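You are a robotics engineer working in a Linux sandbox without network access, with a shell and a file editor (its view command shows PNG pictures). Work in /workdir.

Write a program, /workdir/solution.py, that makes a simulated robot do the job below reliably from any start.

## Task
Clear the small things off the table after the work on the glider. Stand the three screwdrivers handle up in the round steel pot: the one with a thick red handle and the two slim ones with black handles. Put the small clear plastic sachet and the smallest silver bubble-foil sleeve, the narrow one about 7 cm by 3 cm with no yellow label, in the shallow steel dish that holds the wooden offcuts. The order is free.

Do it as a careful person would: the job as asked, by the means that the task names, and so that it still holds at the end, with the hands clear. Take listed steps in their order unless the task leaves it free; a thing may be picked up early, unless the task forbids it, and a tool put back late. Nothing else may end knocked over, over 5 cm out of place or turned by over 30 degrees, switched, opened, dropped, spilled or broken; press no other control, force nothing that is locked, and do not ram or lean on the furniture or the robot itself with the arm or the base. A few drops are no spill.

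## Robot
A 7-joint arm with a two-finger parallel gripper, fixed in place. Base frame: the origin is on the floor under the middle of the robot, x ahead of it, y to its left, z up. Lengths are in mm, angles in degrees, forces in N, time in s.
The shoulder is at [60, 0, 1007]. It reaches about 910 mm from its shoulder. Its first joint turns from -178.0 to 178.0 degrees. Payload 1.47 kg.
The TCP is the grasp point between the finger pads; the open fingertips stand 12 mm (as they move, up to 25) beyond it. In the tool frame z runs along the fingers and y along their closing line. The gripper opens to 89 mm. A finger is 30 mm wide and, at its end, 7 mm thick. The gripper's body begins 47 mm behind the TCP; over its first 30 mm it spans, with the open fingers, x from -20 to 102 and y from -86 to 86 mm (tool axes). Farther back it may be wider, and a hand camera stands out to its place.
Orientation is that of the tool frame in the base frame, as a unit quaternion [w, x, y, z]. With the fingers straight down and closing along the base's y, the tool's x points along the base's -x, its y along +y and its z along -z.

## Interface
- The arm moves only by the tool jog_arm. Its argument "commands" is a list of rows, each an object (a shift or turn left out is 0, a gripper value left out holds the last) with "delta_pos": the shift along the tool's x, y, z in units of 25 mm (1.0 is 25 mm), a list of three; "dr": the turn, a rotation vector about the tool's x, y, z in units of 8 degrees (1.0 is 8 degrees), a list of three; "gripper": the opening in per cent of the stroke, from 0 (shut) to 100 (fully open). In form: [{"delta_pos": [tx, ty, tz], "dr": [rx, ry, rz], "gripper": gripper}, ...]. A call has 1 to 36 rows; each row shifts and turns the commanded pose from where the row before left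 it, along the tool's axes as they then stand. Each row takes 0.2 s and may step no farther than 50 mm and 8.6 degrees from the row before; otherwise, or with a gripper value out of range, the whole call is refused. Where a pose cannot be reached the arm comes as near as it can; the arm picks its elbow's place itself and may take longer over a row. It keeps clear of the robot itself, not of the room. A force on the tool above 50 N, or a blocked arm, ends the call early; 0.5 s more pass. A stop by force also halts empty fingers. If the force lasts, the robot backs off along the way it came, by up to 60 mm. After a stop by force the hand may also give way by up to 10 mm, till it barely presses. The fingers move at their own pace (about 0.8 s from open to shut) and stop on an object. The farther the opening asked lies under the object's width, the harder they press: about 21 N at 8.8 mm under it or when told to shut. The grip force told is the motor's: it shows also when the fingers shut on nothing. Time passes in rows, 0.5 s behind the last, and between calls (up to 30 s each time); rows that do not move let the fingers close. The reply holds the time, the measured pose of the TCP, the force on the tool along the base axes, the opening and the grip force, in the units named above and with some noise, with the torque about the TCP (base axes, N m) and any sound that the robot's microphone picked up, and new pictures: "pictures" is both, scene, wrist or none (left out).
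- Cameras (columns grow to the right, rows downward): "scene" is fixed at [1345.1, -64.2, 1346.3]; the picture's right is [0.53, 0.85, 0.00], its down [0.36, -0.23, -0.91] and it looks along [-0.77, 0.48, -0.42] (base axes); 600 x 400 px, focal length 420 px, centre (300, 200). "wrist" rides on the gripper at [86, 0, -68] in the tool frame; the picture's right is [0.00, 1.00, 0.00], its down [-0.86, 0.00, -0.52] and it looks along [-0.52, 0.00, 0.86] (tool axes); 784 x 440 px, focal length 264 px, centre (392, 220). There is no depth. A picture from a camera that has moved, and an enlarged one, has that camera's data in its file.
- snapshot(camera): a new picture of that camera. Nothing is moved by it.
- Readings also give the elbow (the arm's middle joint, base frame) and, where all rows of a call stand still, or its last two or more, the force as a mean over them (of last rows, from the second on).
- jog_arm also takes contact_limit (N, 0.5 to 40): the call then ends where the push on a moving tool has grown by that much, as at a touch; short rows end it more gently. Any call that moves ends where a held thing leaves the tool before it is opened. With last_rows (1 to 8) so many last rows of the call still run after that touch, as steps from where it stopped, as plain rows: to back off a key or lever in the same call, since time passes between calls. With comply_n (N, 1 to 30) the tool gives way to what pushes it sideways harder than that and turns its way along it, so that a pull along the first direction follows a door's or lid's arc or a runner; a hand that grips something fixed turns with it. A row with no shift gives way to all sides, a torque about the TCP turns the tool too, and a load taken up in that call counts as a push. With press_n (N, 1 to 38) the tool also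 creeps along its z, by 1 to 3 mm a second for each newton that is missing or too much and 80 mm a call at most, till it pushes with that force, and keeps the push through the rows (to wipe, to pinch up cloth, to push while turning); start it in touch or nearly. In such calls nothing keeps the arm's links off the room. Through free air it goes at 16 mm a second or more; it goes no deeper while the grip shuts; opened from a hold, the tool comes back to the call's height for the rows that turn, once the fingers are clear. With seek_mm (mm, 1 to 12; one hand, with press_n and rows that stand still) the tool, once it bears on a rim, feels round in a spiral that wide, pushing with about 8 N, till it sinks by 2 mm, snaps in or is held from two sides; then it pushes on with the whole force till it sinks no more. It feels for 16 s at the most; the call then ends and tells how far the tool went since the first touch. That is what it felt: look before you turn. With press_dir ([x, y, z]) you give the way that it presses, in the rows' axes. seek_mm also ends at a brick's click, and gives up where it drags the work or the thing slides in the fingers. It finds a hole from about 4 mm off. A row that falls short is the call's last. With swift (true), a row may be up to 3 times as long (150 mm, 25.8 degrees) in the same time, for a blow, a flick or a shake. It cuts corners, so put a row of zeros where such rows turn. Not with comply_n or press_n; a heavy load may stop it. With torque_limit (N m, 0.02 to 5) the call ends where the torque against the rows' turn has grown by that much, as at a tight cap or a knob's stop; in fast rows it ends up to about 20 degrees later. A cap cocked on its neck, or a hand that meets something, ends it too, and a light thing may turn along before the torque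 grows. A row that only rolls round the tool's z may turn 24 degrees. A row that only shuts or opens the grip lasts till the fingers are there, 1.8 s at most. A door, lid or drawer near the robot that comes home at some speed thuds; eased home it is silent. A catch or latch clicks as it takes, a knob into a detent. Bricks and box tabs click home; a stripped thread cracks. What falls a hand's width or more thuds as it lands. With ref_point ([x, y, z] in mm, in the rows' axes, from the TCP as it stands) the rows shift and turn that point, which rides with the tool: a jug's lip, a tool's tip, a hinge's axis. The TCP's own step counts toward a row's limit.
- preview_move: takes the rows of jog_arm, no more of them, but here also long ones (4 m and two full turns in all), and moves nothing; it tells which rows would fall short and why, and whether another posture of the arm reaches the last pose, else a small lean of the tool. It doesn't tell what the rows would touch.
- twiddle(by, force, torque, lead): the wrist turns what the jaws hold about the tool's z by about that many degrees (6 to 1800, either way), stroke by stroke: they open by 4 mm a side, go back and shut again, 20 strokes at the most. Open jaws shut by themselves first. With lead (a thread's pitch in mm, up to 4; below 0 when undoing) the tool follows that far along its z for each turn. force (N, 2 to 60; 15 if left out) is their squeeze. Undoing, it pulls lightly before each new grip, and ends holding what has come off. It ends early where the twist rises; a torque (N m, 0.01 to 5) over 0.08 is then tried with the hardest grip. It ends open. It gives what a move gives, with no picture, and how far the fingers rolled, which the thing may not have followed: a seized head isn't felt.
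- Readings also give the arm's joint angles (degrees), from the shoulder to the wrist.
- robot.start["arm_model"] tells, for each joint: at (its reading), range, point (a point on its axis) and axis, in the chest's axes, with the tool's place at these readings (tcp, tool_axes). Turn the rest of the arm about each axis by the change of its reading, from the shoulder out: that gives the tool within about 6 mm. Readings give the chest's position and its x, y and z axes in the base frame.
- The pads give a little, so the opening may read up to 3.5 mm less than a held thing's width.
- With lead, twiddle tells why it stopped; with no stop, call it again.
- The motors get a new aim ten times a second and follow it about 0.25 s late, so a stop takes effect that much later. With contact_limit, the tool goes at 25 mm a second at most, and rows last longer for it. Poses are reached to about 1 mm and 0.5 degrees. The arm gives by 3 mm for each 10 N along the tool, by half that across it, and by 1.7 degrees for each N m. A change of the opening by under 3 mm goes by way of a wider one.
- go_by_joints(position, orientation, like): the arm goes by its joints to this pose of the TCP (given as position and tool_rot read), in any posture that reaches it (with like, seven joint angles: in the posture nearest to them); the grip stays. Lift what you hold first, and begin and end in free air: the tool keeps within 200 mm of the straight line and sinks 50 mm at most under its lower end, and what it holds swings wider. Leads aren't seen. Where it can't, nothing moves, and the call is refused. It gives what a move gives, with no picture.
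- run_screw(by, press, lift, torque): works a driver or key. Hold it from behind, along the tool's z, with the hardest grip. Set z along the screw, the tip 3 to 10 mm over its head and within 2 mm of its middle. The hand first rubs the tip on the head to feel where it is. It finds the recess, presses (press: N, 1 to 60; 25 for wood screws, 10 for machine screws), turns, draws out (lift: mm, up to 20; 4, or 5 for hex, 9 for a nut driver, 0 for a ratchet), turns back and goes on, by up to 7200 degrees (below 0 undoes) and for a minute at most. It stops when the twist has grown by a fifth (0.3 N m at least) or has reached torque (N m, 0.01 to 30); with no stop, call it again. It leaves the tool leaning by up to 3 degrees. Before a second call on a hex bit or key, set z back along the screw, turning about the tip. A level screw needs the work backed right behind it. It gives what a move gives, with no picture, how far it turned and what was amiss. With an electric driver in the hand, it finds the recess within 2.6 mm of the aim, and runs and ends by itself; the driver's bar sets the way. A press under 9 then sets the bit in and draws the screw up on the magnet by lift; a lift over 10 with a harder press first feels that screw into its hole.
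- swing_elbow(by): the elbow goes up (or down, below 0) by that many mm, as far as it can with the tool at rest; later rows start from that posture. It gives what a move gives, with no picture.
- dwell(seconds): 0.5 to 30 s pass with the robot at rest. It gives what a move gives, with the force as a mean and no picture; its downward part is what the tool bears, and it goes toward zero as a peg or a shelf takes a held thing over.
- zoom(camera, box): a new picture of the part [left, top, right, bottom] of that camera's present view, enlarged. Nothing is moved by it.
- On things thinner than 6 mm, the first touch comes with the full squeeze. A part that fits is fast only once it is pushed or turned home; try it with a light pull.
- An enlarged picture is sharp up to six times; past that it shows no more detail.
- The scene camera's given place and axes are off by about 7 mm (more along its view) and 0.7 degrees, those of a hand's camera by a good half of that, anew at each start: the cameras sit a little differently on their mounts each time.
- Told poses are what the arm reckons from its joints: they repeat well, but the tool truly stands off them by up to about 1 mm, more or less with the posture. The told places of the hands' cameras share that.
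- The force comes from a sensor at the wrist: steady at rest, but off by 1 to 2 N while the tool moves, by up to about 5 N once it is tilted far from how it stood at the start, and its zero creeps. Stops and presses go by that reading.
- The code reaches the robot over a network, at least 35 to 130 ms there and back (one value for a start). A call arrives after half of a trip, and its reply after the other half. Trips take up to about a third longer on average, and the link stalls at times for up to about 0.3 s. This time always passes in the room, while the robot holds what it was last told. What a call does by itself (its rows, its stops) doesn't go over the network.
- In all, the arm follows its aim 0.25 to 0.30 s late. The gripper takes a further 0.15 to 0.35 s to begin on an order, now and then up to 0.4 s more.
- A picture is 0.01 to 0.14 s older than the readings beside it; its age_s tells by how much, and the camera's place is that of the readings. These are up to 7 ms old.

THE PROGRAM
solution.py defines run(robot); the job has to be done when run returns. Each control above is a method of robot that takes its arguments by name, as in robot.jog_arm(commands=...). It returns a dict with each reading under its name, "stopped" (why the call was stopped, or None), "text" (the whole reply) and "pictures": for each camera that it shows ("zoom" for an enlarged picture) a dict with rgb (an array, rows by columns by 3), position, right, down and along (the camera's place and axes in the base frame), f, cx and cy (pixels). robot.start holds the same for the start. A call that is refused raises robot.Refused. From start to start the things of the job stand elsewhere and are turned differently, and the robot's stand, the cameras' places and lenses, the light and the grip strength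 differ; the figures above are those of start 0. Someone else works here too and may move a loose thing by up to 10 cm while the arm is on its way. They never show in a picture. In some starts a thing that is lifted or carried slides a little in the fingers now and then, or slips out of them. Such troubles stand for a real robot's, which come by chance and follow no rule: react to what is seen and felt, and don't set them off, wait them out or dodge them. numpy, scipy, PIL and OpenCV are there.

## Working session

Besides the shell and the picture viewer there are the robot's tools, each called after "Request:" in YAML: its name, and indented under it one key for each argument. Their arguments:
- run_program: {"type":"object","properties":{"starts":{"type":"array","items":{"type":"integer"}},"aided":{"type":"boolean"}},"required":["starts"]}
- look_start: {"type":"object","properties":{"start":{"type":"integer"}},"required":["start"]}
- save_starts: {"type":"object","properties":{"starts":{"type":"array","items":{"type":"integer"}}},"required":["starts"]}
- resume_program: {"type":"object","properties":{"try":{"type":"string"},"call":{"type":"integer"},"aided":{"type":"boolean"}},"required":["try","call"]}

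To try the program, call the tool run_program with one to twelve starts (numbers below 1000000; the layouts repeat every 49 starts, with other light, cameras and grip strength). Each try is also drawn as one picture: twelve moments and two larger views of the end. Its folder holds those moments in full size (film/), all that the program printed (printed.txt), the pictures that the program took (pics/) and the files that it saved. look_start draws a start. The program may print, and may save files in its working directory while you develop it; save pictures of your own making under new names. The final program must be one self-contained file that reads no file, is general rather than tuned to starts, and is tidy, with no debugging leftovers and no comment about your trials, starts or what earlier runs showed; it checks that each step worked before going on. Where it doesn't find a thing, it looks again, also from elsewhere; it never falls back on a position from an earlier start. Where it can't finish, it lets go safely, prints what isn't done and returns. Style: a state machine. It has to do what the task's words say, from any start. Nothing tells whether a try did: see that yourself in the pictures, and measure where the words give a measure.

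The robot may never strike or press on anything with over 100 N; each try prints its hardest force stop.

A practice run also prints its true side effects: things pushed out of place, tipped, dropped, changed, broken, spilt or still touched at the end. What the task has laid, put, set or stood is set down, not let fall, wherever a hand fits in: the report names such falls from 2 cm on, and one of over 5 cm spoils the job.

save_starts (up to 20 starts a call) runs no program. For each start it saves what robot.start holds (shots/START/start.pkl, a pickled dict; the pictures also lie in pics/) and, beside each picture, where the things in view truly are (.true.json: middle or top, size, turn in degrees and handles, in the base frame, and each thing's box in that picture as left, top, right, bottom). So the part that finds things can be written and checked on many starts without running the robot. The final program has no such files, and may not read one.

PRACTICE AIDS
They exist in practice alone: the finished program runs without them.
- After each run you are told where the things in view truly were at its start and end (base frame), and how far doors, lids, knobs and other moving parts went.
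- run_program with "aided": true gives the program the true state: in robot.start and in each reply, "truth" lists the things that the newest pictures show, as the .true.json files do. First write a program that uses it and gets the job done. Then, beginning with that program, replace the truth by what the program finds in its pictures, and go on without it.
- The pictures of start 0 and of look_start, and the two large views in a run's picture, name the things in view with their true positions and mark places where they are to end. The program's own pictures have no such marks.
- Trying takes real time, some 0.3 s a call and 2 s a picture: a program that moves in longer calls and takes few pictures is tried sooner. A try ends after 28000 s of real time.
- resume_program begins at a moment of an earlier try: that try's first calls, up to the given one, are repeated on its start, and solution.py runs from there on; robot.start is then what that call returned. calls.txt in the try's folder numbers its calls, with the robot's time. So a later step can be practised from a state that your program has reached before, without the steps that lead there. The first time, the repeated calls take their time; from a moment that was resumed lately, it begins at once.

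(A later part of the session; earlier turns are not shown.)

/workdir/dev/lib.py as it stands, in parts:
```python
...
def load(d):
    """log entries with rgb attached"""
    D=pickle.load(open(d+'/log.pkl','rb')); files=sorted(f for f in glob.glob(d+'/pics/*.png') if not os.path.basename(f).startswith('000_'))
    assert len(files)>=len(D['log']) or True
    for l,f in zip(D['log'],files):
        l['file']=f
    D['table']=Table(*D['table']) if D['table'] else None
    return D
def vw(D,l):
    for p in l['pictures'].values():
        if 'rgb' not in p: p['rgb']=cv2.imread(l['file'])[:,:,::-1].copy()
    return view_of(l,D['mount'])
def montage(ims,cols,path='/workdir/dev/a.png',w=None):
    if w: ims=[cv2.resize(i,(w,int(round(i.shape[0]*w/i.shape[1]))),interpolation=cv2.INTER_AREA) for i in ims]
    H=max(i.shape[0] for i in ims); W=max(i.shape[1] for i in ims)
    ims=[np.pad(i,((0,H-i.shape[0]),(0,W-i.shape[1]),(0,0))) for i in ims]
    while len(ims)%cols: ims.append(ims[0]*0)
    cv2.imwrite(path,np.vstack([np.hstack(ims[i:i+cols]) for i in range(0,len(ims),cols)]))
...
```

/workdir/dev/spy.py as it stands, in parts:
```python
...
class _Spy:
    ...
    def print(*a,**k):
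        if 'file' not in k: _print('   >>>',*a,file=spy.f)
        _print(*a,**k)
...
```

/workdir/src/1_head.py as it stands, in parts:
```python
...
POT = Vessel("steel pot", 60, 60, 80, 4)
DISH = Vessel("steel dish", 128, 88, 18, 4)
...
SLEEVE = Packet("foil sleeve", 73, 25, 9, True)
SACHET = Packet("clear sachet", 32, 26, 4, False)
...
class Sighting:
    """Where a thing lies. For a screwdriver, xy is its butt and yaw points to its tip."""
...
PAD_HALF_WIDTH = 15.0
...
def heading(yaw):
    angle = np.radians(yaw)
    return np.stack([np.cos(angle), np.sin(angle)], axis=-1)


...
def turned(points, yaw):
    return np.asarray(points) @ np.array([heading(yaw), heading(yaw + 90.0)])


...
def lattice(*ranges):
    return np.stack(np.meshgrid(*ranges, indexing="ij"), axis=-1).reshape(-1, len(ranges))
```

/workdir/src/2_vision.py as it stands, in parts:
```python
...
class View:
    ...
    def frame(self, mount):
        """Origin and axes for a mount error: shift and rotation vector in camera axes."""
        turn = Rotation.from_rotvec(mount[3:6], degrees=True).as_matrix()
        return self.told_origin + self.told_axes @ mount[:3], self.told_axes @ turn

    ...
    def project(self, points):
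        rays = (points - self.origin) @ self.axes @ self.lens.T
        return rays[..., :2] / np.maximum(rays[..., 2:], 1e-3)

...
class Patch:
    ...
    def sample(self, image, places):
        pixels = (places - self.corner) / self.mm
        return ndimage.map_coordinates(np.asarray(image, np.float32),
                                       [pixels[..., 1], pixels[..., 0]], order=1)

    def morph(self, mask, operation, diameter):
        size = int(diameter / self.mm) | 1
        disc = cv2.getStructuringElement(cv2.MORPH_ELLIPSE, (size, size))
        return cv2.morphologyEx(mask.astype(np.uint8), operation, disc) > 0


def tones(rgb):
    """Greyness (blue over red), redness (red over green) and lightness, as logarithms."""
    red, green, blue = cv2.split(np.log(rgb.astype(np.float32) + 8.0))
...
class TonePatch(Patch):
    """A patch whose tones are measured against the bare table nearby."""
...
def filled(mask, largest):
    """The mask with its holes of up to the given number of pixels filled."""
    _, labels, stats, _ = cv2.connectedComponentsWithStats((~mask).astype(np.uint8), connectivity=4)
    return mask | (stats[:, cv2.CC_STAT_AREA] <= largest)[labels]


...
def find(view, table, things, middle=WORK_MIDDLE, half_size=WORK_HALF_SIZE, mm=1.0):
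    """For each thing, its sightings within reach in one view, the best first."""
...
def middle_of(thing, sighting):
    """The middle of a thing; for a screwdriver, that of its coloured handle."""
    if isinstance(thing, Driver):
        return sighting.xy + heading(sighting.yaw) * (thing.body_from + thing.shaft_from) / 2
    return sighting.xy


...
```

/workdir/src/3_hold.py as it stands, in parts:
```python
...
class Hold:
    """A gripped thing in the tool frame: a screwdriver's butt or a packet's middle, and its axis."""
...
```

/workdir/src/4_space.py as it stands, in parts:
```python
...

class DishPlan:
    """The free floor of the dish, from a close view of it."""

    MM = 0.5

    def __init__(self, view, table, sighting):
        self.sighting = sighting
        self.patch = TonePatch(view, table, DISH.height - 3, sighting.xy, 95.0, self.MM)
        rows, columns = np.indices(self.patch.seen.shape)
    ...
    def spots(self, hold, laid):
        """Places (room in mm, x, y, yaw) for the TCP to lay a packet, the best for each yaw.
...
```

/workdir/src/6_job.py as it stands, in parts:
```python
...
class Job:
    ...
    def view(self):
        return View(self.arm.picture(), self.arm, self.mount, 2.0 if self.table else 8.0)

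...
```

View /workdir/dev/a.png

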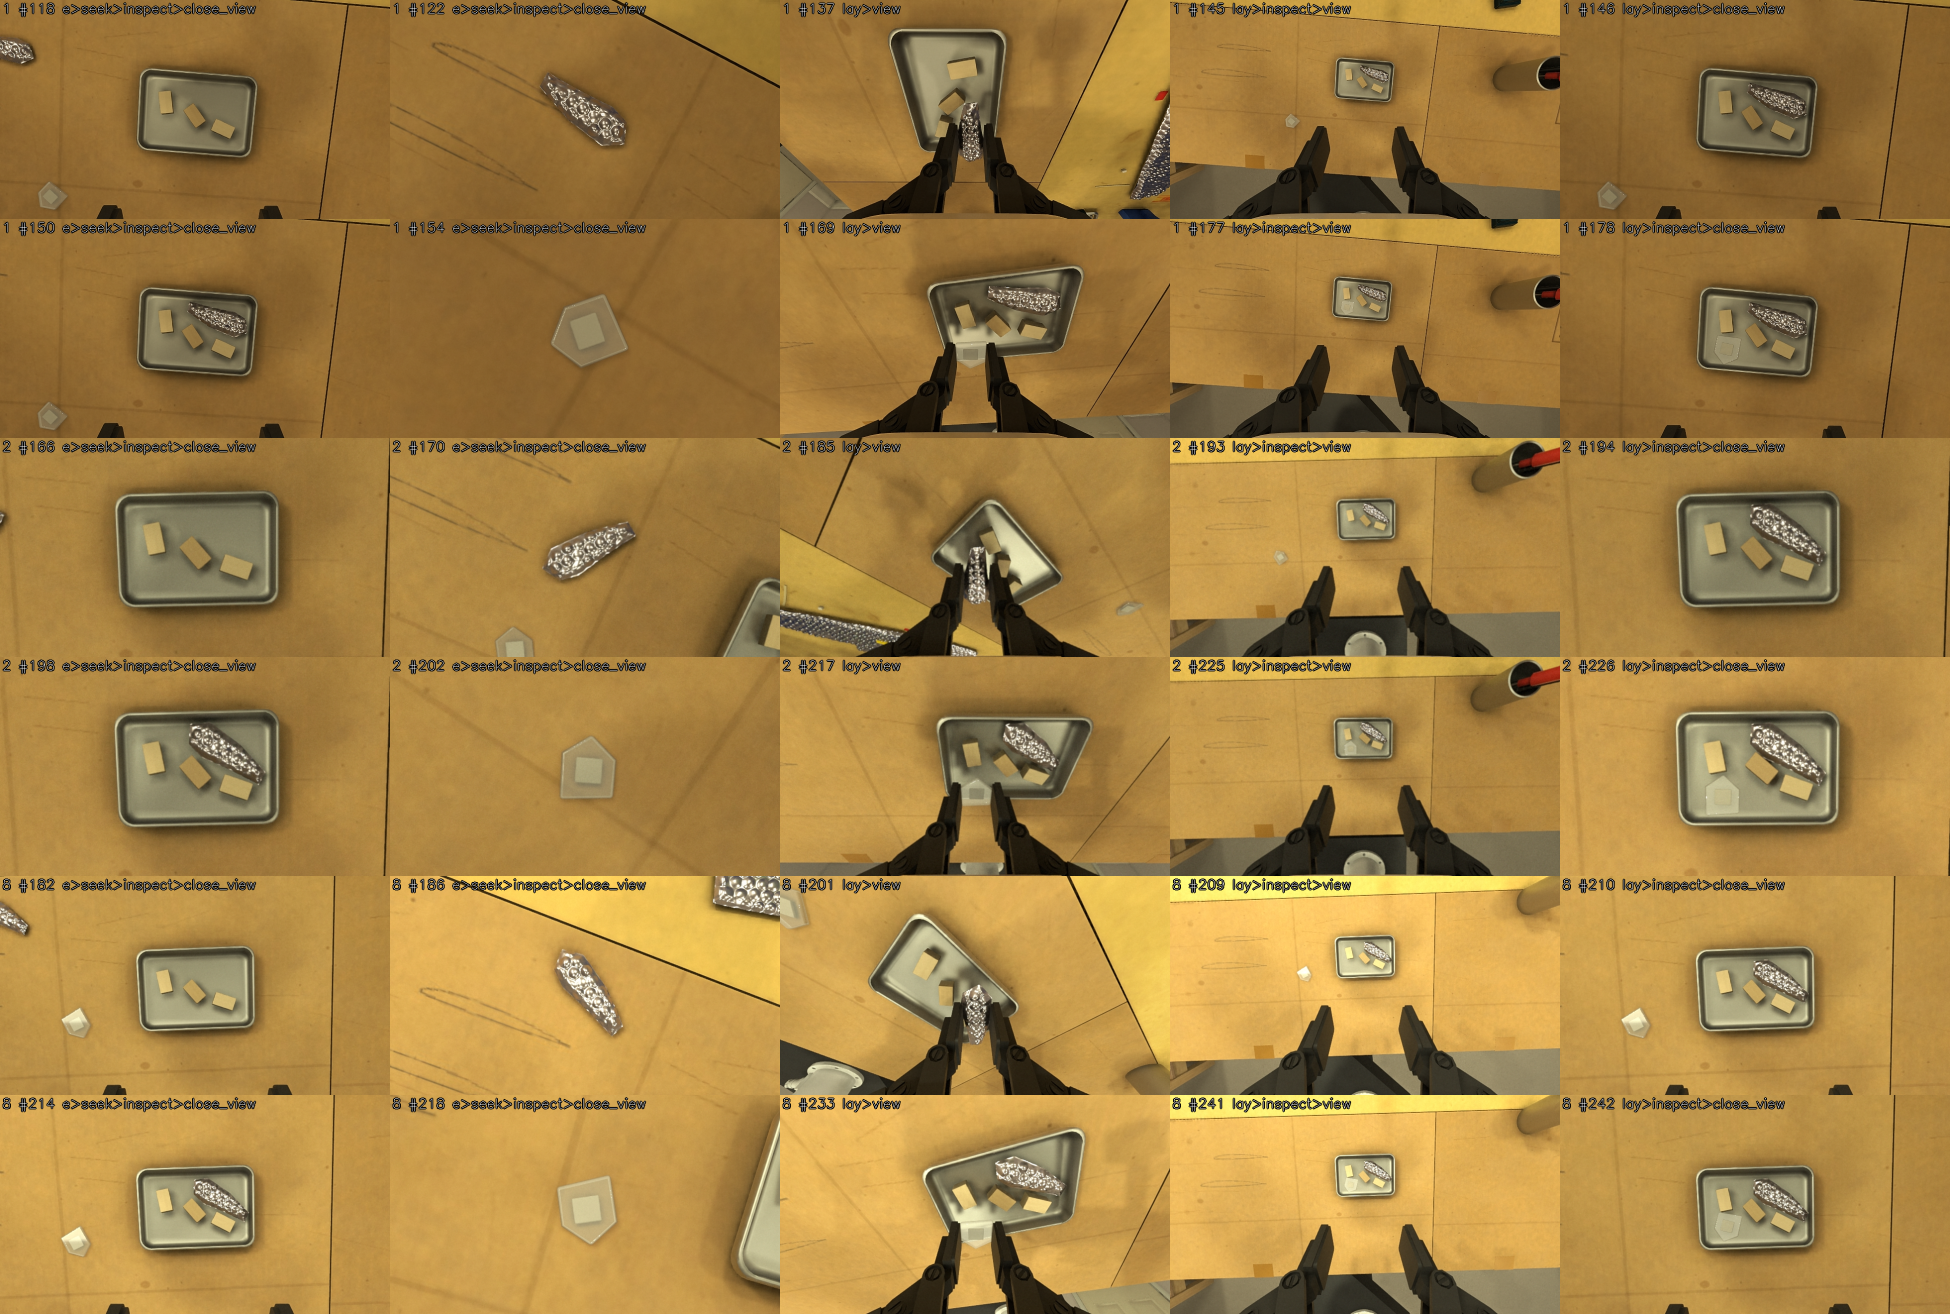

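```bash
cd /workdir/dev; cat > dp.py <<'E'
from lib import *
ims=[]
for st in (1,2,8):
    D=load(f'../runs/008_start{st}'); L=D['log']
    for th in (SLEEVE,SACHET):
        c=[l for l in L if l['thing']==th.name and 'locate' in l['where'] and 'close' in l['where']]
        v=vw(D,c[0]); s=find(v,D['table'],[DISH],c[0]['places'][DISH.name][0],109,0.5)[DISH][0]
        T=[t for t in c[0]['truth'] if t['name']=='parts dish'][0]; print('dish err',s.xy-T['centre'][:2],s.yaw,T['yaw'])
        P=DishPlan(v,D['table'],s)
        l=[l for l in L if l['thing']==th.name and l['where']=='lay>view'][0]; h=l['hold']
        res=[]
        for dx in (-24,-18,-12,-6,0,6,12,18,24):
            if th is SACHET: dx/=2
            H=Hold(th,h['origin'],h['axis'],h['opening'],h['outline']+[dx,0])
            res.append((max(P.spots(H,l['laid'].values())),dx))
        print(st,th.name,[(dx,round(float(r[0]),1)) for r,dx in res])
        (r,x,y,yaw),dx=max(res)
        im=P.patch.rgb.astype('u1')[:,:,::-1].copy(); im=cv2.resize(im,None,fx=1.5,fy=1.5)
        px=lambda p:(((p-P.patch.corner)/P.MM)*1.5).astype('i4')
        cs,_=cv2.findContours(P.wood.astype('u1'),0,1); cv2.polylines(im,[(c_*1.5).astype('i4') for c_ in cs],True,(0,0,255))
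        cs,_=cv2.findContours((P.to_wall>0).astype('u1'),0,1); cv2.polylines(im,[(c_*1.5).astype('i4') for c_ in cs],True,(0,0,255))
        cv2.polylines(im,[px([x,y]+turned((h['outline']+[dx,0])*[1,-1],yaw))],True,(255,0,0))
        o=h['opening']/2
        for sg in(1,-1): cv2.polylines(im,[px([x,y]+turned(sg*np.array([(-15,o),(15,o),(15,o+7),(-15,o+7)]),yaw))],True,(0,255,0))
        ims.append(im)
montage(ims,3)
E
python3 dp.py; grep -h "lay>feel.*TOUCH" ../runs/008*/trace.txt | cut -c1-120
```

```text
dish err [-0.2  0.5] 135.0 -45.0
1 foil sleeve [(-24, -0.7), (-18, -1.2), (-12, -2.0), (-6, -2.3), (0, -2.1), (6, -1.6), (12, -1.4), (18, -1.3), (24, -1.3)]
dish err [-0.1  0.3] 135.0 -45.0
1 clear sachet [(-12.0, -1.9), (-9.0, -2.5), (-6.0, -1.5), (-3.0, -1.0), (0.0, -0.7), (3.0, -0.7), (6.0, -0.7), (9.0, -1.8), (12.0, -3.0)]
dish err [0. 1.] 90.0 -90.0
2 foil sleeve [(-24, -0.1), (-18, -0.9), (-12, -2.1), (-6, -2.6), (0, -2.3), (6, -1.8), (12, -1.5), (18, -1.5), (24, -1.5)]
dish err [-0.1  0.3] 90.0 -90.0
2 clear sachet [(-12.0, -1.5), (-9.0, -1.4), (-6.0, 0.1), (-3.0, 0.6), (0.0, 0.5), (3.0, -0.6), (6.0, -1.5), (9.0, -1.2), (12.0, -1.6)]
dish err [-1.4 -0.4] 135.0 -45.0
8 foil sleeve [(-24, -1.3), (-18, -1.3), (-12, -1.4), (-6, -1.6), (0, -2.1), (6, -2.5), (12, -2.0), (18, -1.0), (24, -0.6)]
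dish err [-1.3 -0.4] 135.0 -45.0
8 clear sachet [(-12.0, -1.9), (-9.0, -1.3), (-6.0, -1.5), (-3.0, -1.0), (0.0, 0.5), (3.0, -0.1), (6.0, 0.5), (9.0, -1.1), (12.0, -1.6)]
139 t213 lay>feel [387.6 344.1 840.3 135.1 0.0] o 24.3 g 13.7 F [0.0 0.3 0.1] q [2 16 45 125 -16 44 -77] TOUCH   HELD [0
171 t254 lay>feel [322.5 356.5 834.6 37.6 0.1] o 28.8 g 23.5 F [-0.1 0.4 -0.5] q [22 8 32 133 -6 40 20] TOUCH   HELD [4 
187 t281 lay>feel [463.6 -32.9 840.8 225.0 -0.1] o 24.5 g 10.2 F [0.0 -0.3 0.4] q [-96 -40 88 137 50 57 94] TOUCH   HELD
219 t323 lay>feel [428.1 22.5 830.3 -0.3 -0.1] o 28.7 g 20.6 F [0.1 -0.1 0.5] q [-37 -7 41 148 8 37 -2] TOUCH   HELD [-2
163 t252 lay>feel [457.7 341.2 832.7 135.0 -0.1] o 24.4 g 17.9 F [0.1 -0.3 0.8] q [6 25 37 114 -20 48 -80] TOUCH   HELD 
195 t291 lay>feel [391.0 353.6 829.4 45.7 -0.2] o 28.8 g 27.8 F [0.2 0.2 2.2] q [-5 23 54 123 -26 46 20] TOUCH   HELD [-
178 t261 lay>feel [423.0 378.7 835.4 135.0 0.0] o 24.4 g 10.7 F [-0.6 -0.2 1.3] q [54 20 -8 114 4 46 -92] TOUCH   HELD [
210 t300 lay>feel [358.0 390.2 832.8 52.3 -0.2] o 28.8 g 21.4 F [-0.3 0.0 0.2] q [53 15 -1 122 1 43 -0] TOUCH   HELD [3 
165 t258 lay>feel [421.1 374.2 840.6 89.8 -0.2] o 24.4 g 17.5 F [0.0 -0.2 0.2] q [26 20 21 115 -10 47 -37] TOUCH   HELD 
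197 t301 lay>feel [356.1 388.3 829.5 45.3 -0.2] o 28.8 g 28.1 F [0.5 -0.4 0.5] q [-5 29 61 121 -33 49 31] TOUCH   HELD [
163 t251 lay>feel [466.7 14.4 835.5 89.8 -0.1] o 24.4 g 10.5 F [0.0 0.0 0.2] q [-85 40 90 136 -51 57 -51] TOUCH   HELD [
198 t299 lay>feel [429.3 72.9 829.9 -7.5 -0.1] o 28.8 g 22.0 F [-0.1 -0.4 0.7] q [10 -4 1 147 0 37 18] TOUCH   HELD [3 2
183 t277 lay>feel [465.4 -32.8 840.9 262.1 0.1] o 24.3 g 13.4 F [0.0 -0.1 1.1] q [1 0 -5 140 -0 40 93] TOUCH   HELD [1 2
215 t321 lay>feel [426.5 22.6 829.4 -0.2 -0.0] o 28.8 g 27.1 F [-0.3 0.2 0.7] q [44 -7 -41 149 -7 37 9] TOUCH   HELD [-3
203 t302 lay>feel [422.3 304.2 841.3 89.8 0.0] o 24.3 g 13.5 F [-0.4 0.0 0.4] q [23 11 18 126 -5 43 -46] TOUCH   HELD [-
235 t338 lay>feel [360.6 320.8 841.5 30.3 0.2] o 28.8 g 21.3 F [0.0 0.2 1.5] q [18 6 29 133 -5 41 20] TOUCH   HELD [4 2 
```

View /workdir/dev/a.png

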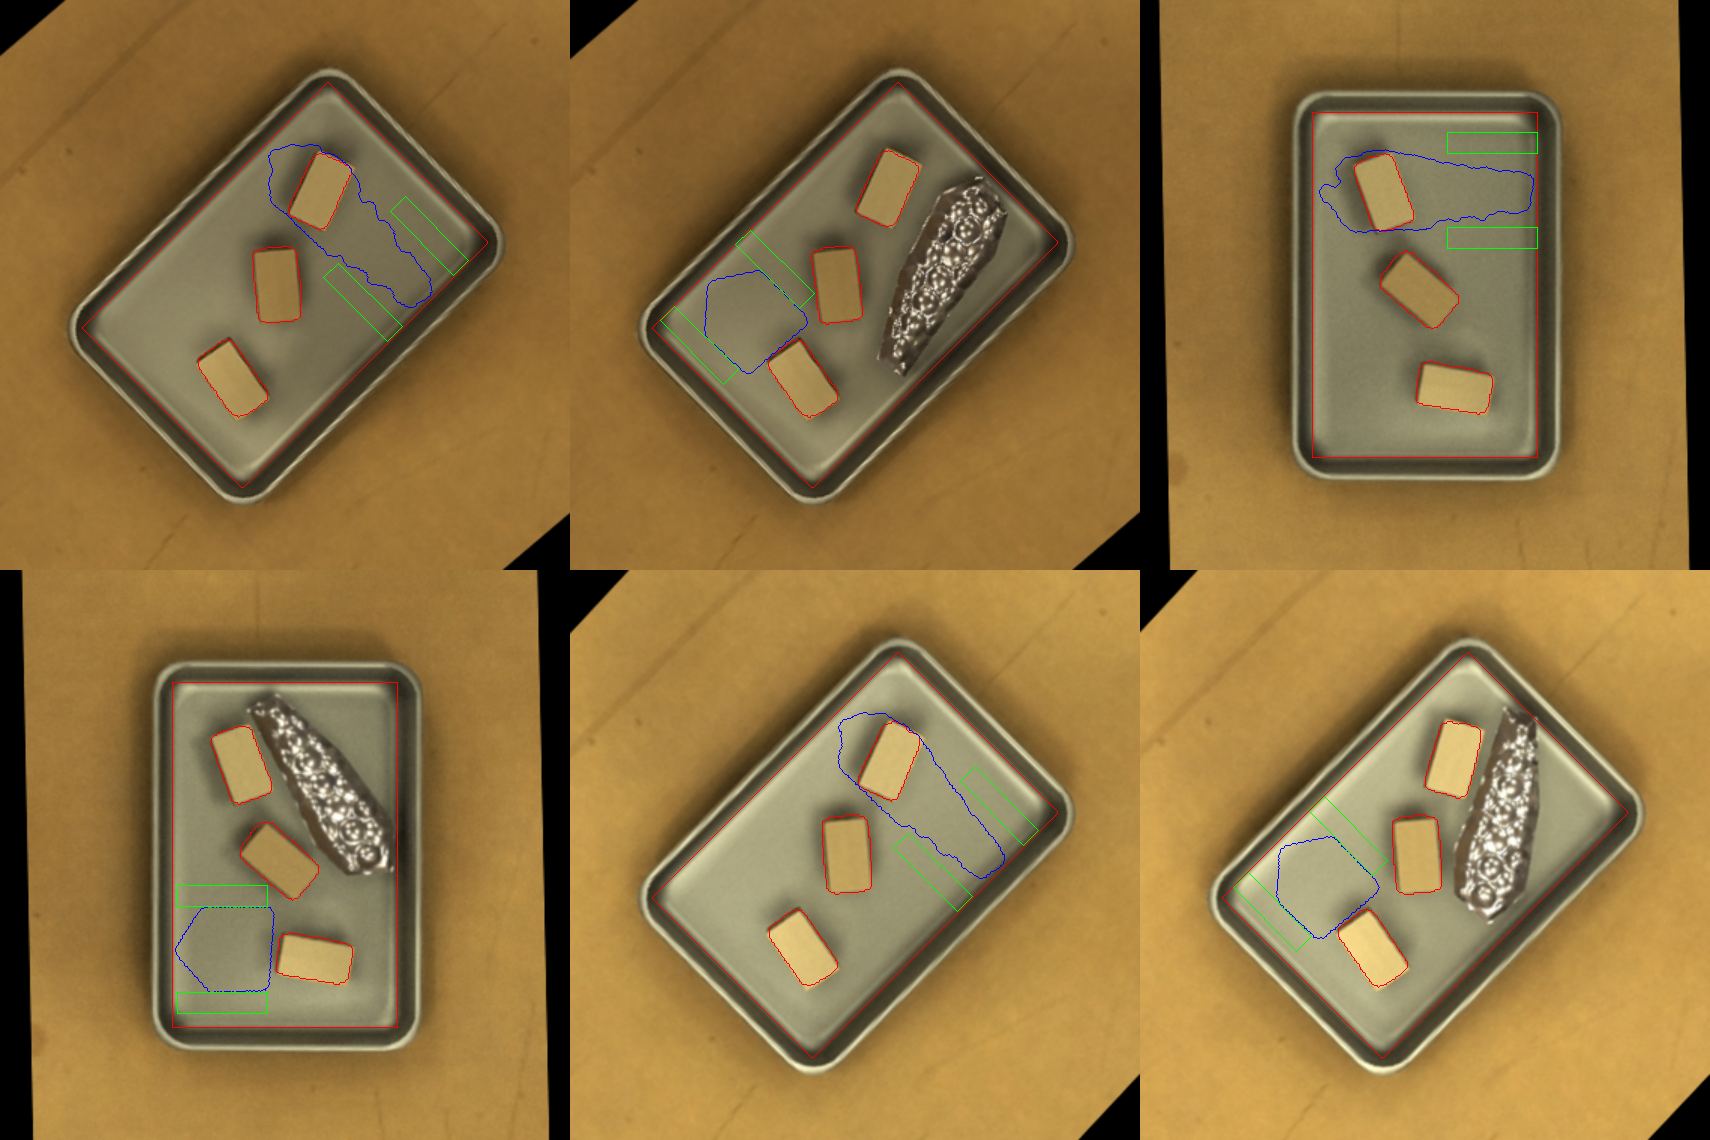

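```bash
cd /workdir/dev; cat > pc.py <<'E'
from lib import *
ims=[];fin=[]
for d in sorted(glob.glob('../runs/008*')):
    D=load(d); L=D['log']; o=[]
    for l in L:
        if l['where']=='stand>view':
            v=vw(D,l); xy=l['places'][POT.name][0]
            f=find(v,D['table'],[POT],xy,150,0.7)[POT]
            T=[t for t in l['truth'] if t['name']=='brush pot'][0]
            o.append(f"{np.linalg.norm(f[0].xy-T['centre'][:2]):.1f}/{f[0].score:.2f}" if f else '-')
        if l['where']=='finish>inspect>close_view': fin.append(cv2.imread(l['file'])[:,150:640])
    print(d[-6:],' | '.join(' '.join(o[i:i+4]) for i in range(0,len(o),4)))
montage(fin,4,w=400)
E
python3 pc.py
```

```text
start1 3.2/0.41 2.3/0.92 2.5/0.67 2.4/0.60 | 3.7/0.63 2.8/0.84 2.7/0.78 2.6/0.67 | 3.1/0.65 2.3/0.77 2.4/0.69 3.2/0.60
start2 3.7/0.54 2.4/0.97 3.3/0.61 3.2/0.63 | 3.1/0.56 2.2/0.89 3.3/0.69 2.4/0.74 | 3.0/0.65 2.5/0.77 3.1/0.69 2.7/0.72
start3 3.7/0.56 3.0/0.95 4.6/0.51 3.7/0.72 | 1.1/0.60 1.8/0.77 1.3/0.73 1.8/0.63 | 3.7/0.63 3.1/0.71 3.8/0.54 3.7/0.48
start4 1.0/0.36 1.3/0.56 1.7/0.26 0.8/0.50 | 1.2/0.50 1.0/0.67 1.3/0.35 0.8/0.63 | 0.8/0.58 1.1/0.79 1.8/0.48 0.6/0.56
start5 1.4/0.41 0.8/0.92 0.4/0.45 0.8/0.56 | 1.5/0.34 1.0/0.87 0.6/0.35 0.9/0.56 | 1.6/0.52 1.0/0.70 0.9/0.50 1.3/0.60
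start6 1.7/0.46 1.3/0.77 1.1/0.59 1.3/0.58 | 1.8/0.48 0.9/0.77 0.6/0.92 1.6/0.56 | 1.8/0.58 1.4/0.76 1.0/0.60 1.5/0.52
start7 0.9/0.46 0.7/0.84 1.1/0.62 0.8/0.56 | 1.2/0.43 0.7/0.87 1.2/0.67 0.8/0.65 | 1.3/0.67 0.9/0.80 0.9/0.58 1.2/0.65
start8 1.1/0.44 0.6/0.69 1.1/0.67 0.8/0.56 | 3.3/0.50 2.3/0.95 4.6/0.53 2.8/0.72 | 3.9/0.72 3.1/0.76 4.1/0.65 4.1/0.50
```

View /workdir/dev/a.png

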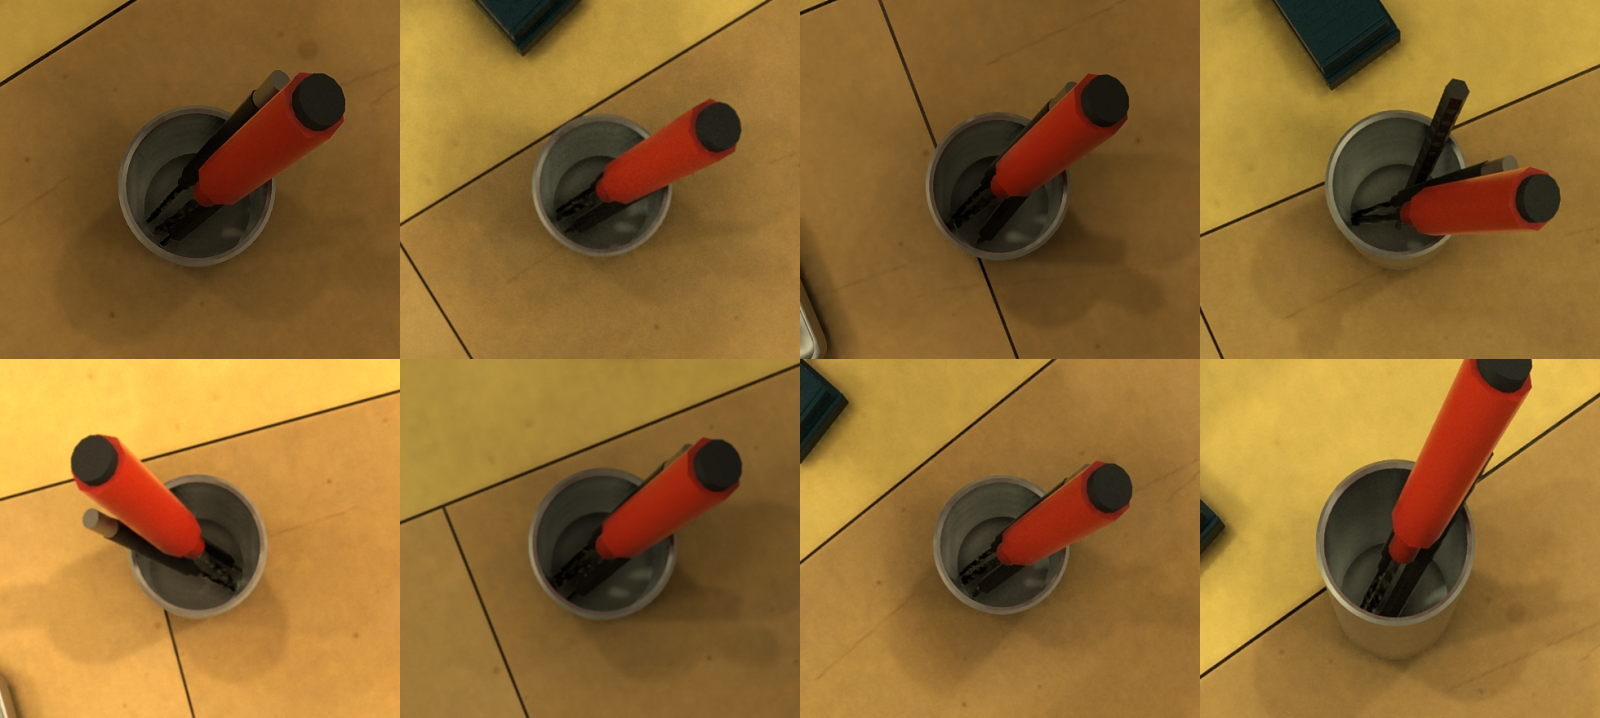

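```bash
cd /workdir/dev; cat > df.py <<'E'
from lib import *
ims=[]
for d in sorted(glob.glob('../runs/00[78]*')):
    D=load(d); L=D['log']; P=[]
    for l in L:
        if 'close' in l['where'] and l['thing'] in(SLEEVE.name,SACHET.name) and 'finish' not in l['where']:
            v=vw(D,l); f=find(v,D['table'],[DISH],l['places'][DISH.name][0],109,0.5)[DISH]
            if f and abs(v.project(np.r_[f[0].xy,800])[0]-392)<40:
                s=f[0]; p=TonePatch(v,D['table'],8,s.xy,95.,0.5)
                loc=lattice(np.arange(-44,44.1,.5),np.arange(-64,64.1,.5))[:,::-1].reshape(177,257,2)
                pl=s.xy+turned(loc,s.yaw); P.append((np.dstack([p.sample(p.rgb[...,k],pl) for k in(2,1,0)]),p.sample(p.light,pl),p.sample(p.grey,pl)))
    g=lambda a:cv2.cvtColor(np.clip(128+(a-np.median(a))*800,0,255).astype('u1'),8)
    ims+=[P[3][0].astype('u1'),g(P[1][1]-P[0][1]),g(P[2][1]-P[1][1]),g(P[3][1]-P[2][1]),g(P[3][2]-P[2][2])]
montage(ims,5)
E
python3 df.py
```

```text
(no output)
```

View /workdir/dev/a.png

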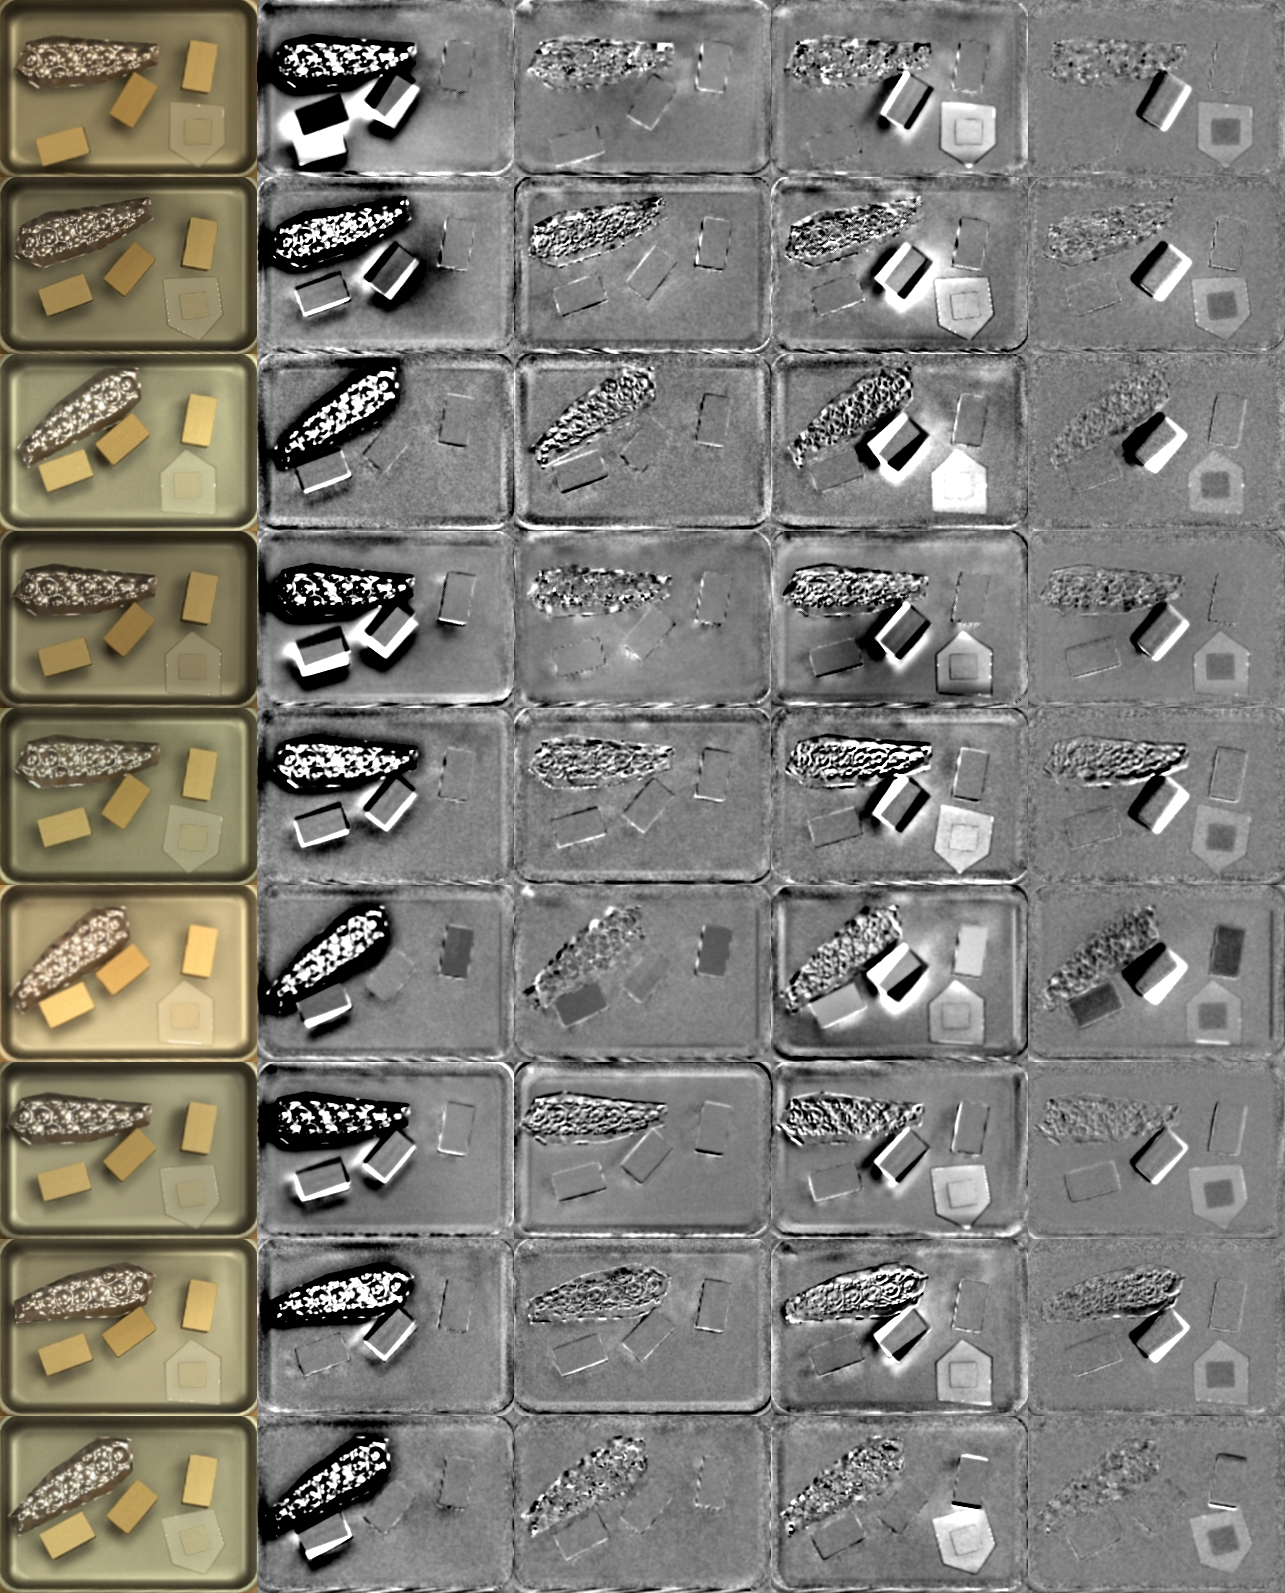

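```bash
cd /workdir && cp -r src src_v1 && python3 - <<'E'
p='src/2_vision.py'; s=open(p).read()
s+='''# -------------------------------------------------------------------- checks

def coloured_like(patch, thing):
    """Where a patch has the colour of a thing; for a screwdriver, that of its handle."""
    if not isinstance(thing, Driver):
        return patch.grey > 0.14
    return patch.red > 0.4 if thing.colour == "red" else patch.light < -0.55


def still_there(view, table, thing, sighting):
    """Whether what the hand leaves in view of a thing's place has the thing's colour."""
    if isinstance(thing, Driver):
        local = lattice(np.arange(thing.body_from + 3.0, thing.shaft_from - 3.0), [0.0])
        height = thing.width / 2
    elif isinstance(thing, Packet):
        local, height = 0.7 * sighting.outline, thing.height / 2
    else:
        local = lattice(*[np.linspace(-1.0, 1.0, 21)] * 2)
        local = local[np.abs(local).max(axis=1) == 1.0] * [thing.length / 2 - 6, thing.width / 2 - 6]
        height = thing.height
    patch = TonePatch(view, table, height, middle_of(thing, sighting), 100.0, 0.5)
    places = sighting.xy + turned(local, sighting.yaw)
    places = places[patch.sample(patch.seen, places) > 0.99]
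    coloured = patch.morph(coloured_like(patch, thing), cv2.MORPH_DILATE, 4)
    return patch.sample(coloured, places).sum() >= 0.8 * len(places)


def passes_rim(view, table, driver, pot_xy, yaw):
    """Whether a held screwdriver hides the pot's far rim and is hidden by the near one."""
    patch = TonePatch(view, table, POT.height, pot_xy, 100.0, 0.5)
    aside = (view.tcp[:2] - pot_xy) @ heading(yaw + 90.0)
    across = np.arange(POT.width / 2 - 6, POT.width / 2 + 2, 0.5)
    near, far = (patch.sample(coloured_like(patch, driver),
                              pot_xy + turned(lattice(way * across, aside + np.arange(-3, 4)), yaw))
                 .reshape(len(across), -1).max(axis=1).min() > 0.5 for way in (1, -1))
    return far and not near


class Contents:
    """What a close view shows in a vessel, on a grid in the vessel's own frame."""

    MM = 0.5

    def __init__(self, view, table, vessel, sighting):
        self.vessel, self.sighting = vessel, sighting
        self.half_size = np.array([vessel.length, vessel.width]) / 2 + (30.0 if vessel is POT else 10.0)
        local = np.dstack(np.meshgrid(*(np.arange(-half, half, self.MM) for half in self.half_size)))
        patch = TonePatch(view, table, vessel.height - 3, sighting.xy, 100.0, self.MM)
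        places = sighting.xy + turned(local, sighting.yaw)
        self.grey, self.red, self.light = (patch.sample(tone, places)
                                           for tone in (patch.grey, patch.red, patch.light))
        self.to_wall = (np.array([vessel.length, vessel.width]) / 2 - 6 - np.abs(local)).min(axis=2)

    def distance_to(self, mask):
        """Distance to a mask's area, below nought inside it."""
        outside, inside = (cv2.distanceTransform(part.astype(np.uint8), cv2.DIST_L2, cv2.DIST_MASK_PRECISE)
                           for part in (~mask, mask))
        return np.minimum((outside - inside) * self.MM, 100.0)

    def wood(self):
        steel = np.median(self.grey[self.to_wall > 0])
        return morph(self.grey < 0.68 * steel, cv2.MORPH_OPEN, 5 / self.MM) & (self.to_wall > 0)

    def gain(self, before, known):
        """The area that a new thing covers since an earlier look, but for known areas, or None."""
        change = self.light - before.light
        if self.vessel is POT:
            new = (change < -0.35) | (self.red - before.red > 0.35)
            width, area = 3.0, 40.0
        else:
            floor = self.distance_to(np.any([self.wood(), before.wood(), *known], axis=0)) > 2.0
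            floor &= self.to_wall > 0
            new = floor & (np.abs(change - np.median(change[floor])) > 0.05)
            new = filled(morph(new, cv2.MORPH_CLOSE, 2 / self.MM), 250 / self.MM ** 2)
            width, area = 12.0, 250.0
        _, labels, stats, _ = cv2.connectedComponentsWithStats(
            morph(new, cv2.MORPH_OPEN, width / self.MM).astype(np.uint8))
        sizes = stats[1:, cv2.CC_STAT_AREA] * self.MM ** 2
        return labels == sizes.argmax() + 1 if sizes.max(initial=0.0) > area else None

    def spots(self, hold, known):
        """For each yaw, the cost and the TCP's place and yaw of the best way to lay a packet.

        Free floor round the packet counts most, then room for the fingers.
        """
        to_things = self.distance_to(np.any([self.wood(), *known], axis=0))
        finger = lattice(np.linspace(-1, 1, 7) * PAD_HALF_WIDTH, hold.opening / 2 + np.array([0, 5, 9]))
        edge = hold.outline[::max(1, len(hold.outline) // 40)]
        packet = np.vstack([edge, (edge + edge.mean(axis=0)) / 2]) * [1, -1]
        places = lattice(np.arange(-45, 46, 1.5), np.arange(-27, 28, 1.5))

        def room(distances, shape, yaw):
            cells = (places[:, None] + turned(shape, yaw) + self.half_size) / self.MM
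            return ndimage.map_coordinates(distances, cells.T[::-1], order=1, mode="nearest").min(axis=0)

        for yaw in np.arange(0.0, 360.0, 7.5):
            fingers = np.vstack([finger, -finger])
            costs = -(3.0 * np.minimum(room(np.minimum(to_things, self.to_wall + 1), packet, yaw), 3.0)
                      + np.clip(room(to_things, fingers, yaw), -3.0, 3.0)
                      + 0.5 * np.clip(room(self.to_wall, fingers, yaw), -3.0, 1.0))
            xy = self.sighting.xy + turned(places[costs.argmin()], self.sighting.yaw)
            yield costs.min(), xy, self.sighting.yaw + yaw


'''
s=s.replace('''    def morph(self, mask, operation, diameter):
        size = int(diameter / self.mm) | 1
        disc = cv2.getStructuringElement(cv2.MORPH_ELLIPSE, (size, size))
        return cv2.morphologyEx(mask.astype(np.uint8), operation, disc) > 0
''','''    def morph(self, mask, operation, diameter):
        return morph(mask, operation, diameter / self.mm)


def morph(mask, operation, pixels):
    disc = cv2.getStructuringElement(cv2.MORPH_ELLIPSE, (int(pixels) | 1,) * 2)
    return cv2.morphologyEx(mask.astype(np.uint8), operation, disc) > 0
''')
open(p,'w').write(s)
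p='src/4_space.py'; s=open(p).read()
s=s[:s.index("class DishPlan:")]
open(p,'w').write(s)
E
cd dev; cat > dp.py <<'E'
from lib import *
ims=[]
for st in (1,2,8,5):
    D=load(f'../runs/008_start{st}'); L=D['log']; known=[]; prev=None
    for th in (SLEEVE,SACHET):
        c=[l for l in L if l['thing']==th.name and 'locate' in l['where'] and 'close' in l['where']]
        v=vw(D,c[0]); s=find(v,D['table'],[DISH],c[0]['places'][DISH.name][0],109,0.5)[DISH][0]
        P=Contents(v,D['table'],DISH,s)
        if prev: known=[P.gain(prev,[])]
        prev=P
        l=[l for l in L if l['thing']==th.name and l['where']=='lay>view'][0]; h=l['hold']
        print('there',still_there(vw(D,l),D['table'],DISH,s),[still_there(vw(D,l),D['table'],DISH,Sighting(s.xy+heading(a)*20,s.yaw,1)) for a in range(0,360,45)].count(True))
        res=[]
        for dx in (-18,-12,-6,0,6,12,18):
            if th is SACHET: dx/=2
            H=Hold(th,h['origin'],h['axis'],h['opening'],h['outline']+[dx,0])
            res.append((min(P.spots(H,known),key=lambda r:r[0]),dx))
        print(st,th.name,[(dx,round(float(r[0]),1)) for r,dx in res])
        for (r,xy,yaw),dx in [res[3]]+([min(res,key=lambda r:r[0][0])] if th is SLEEVE else []):
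            im=cv2.cvtColor(np.clip(128+P.light*150,0,255).astype('u1'),8); im=cv2.resize(im,None,fx=1.5,fy=1.5)
            px=lambda p:(((turned(p-s.xy,-s.yaw)+P.half_size)/P.MM)*1.5).astype('i4')
            for m in [P.wood(),P.to_wall>0]+known:
                cs,_=cv2.findContours(m.astype('u1'),0,1); cv2.polylines(im,[(c_*1.5).astype('i4') for c_ in cs],True,(0,0,255))
            cv2.polylines(im,[px(xy+turned((h['outline']+[dx,0])*[1,-1],yaw))],True,(255,0,0))
            o=h['opening']/2
            for sg in(1,-1): cv2.polylines(im,[px(xy+turned(sg*np.array([(-15,o),(15,o),(15,o+7),(-15,o+7)]),yaw))],True,(0,255,0))
            ims.append(im)
montage(ims,3)
E
python3 dp.py
```

```text
there True 1
1 foil sleeve [(-18, -7.6), (-12, -7.6), (-6, -7.3), (0, -9.5), (6, -10.5), (12, -10.5), (18, -10.6)]
there True 0
1 clear sachet [(-9.0, -6.0), (-6.0, -8.6), (-3.0, -9.2), (0.0, -8.9), (3.0, -9.9), (6.0, -9.5), (9.0, -8.1)]
there True 3
2 foil sleeve [(-18, -4.9), (-12, -6.1), (-6, -5.8), (0, -9.1), (6, -10.5), (12, -10.5), (18, -10.5)]
there True 0
2 clear sachet [(-9.0, -9.3), (-6.0, -9.0), (-3.0, -9.9), (0.0, -9.9), (3.0, -9.7), (6.0, -9.3), (9.0, -7.2)]
there True 0
8 foil sleeve [(-18, -10.5), (-12, -10.5), (-6, -10.5), (0, -9.2), (6, -7.0), (12, -7.0), (18, -7.0)]
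there True 0
8 clear sachet [(-9.0, -7.0), (-6.0, -10.4), (-3.0, -9.5), (0.0, -10.3), (3.0, -9.6), (6.0, -9.3), (9.0, -9.9)]
there True 1
5 foil sleeve [(-18, -10.5), (-12, -10.5), (-6, -10.5), (0, -9.0), (6, -6.3), (12, -6.3), (18, -6.4)]
there True 0
5 clear sachet [(-9.0, -10.5), (-6.0, -10.5), (-3.0, -10.5), (0.0, -10.5), (3.0, -10.5), (6.0, -10.5), (9.0, -10.0)]
```

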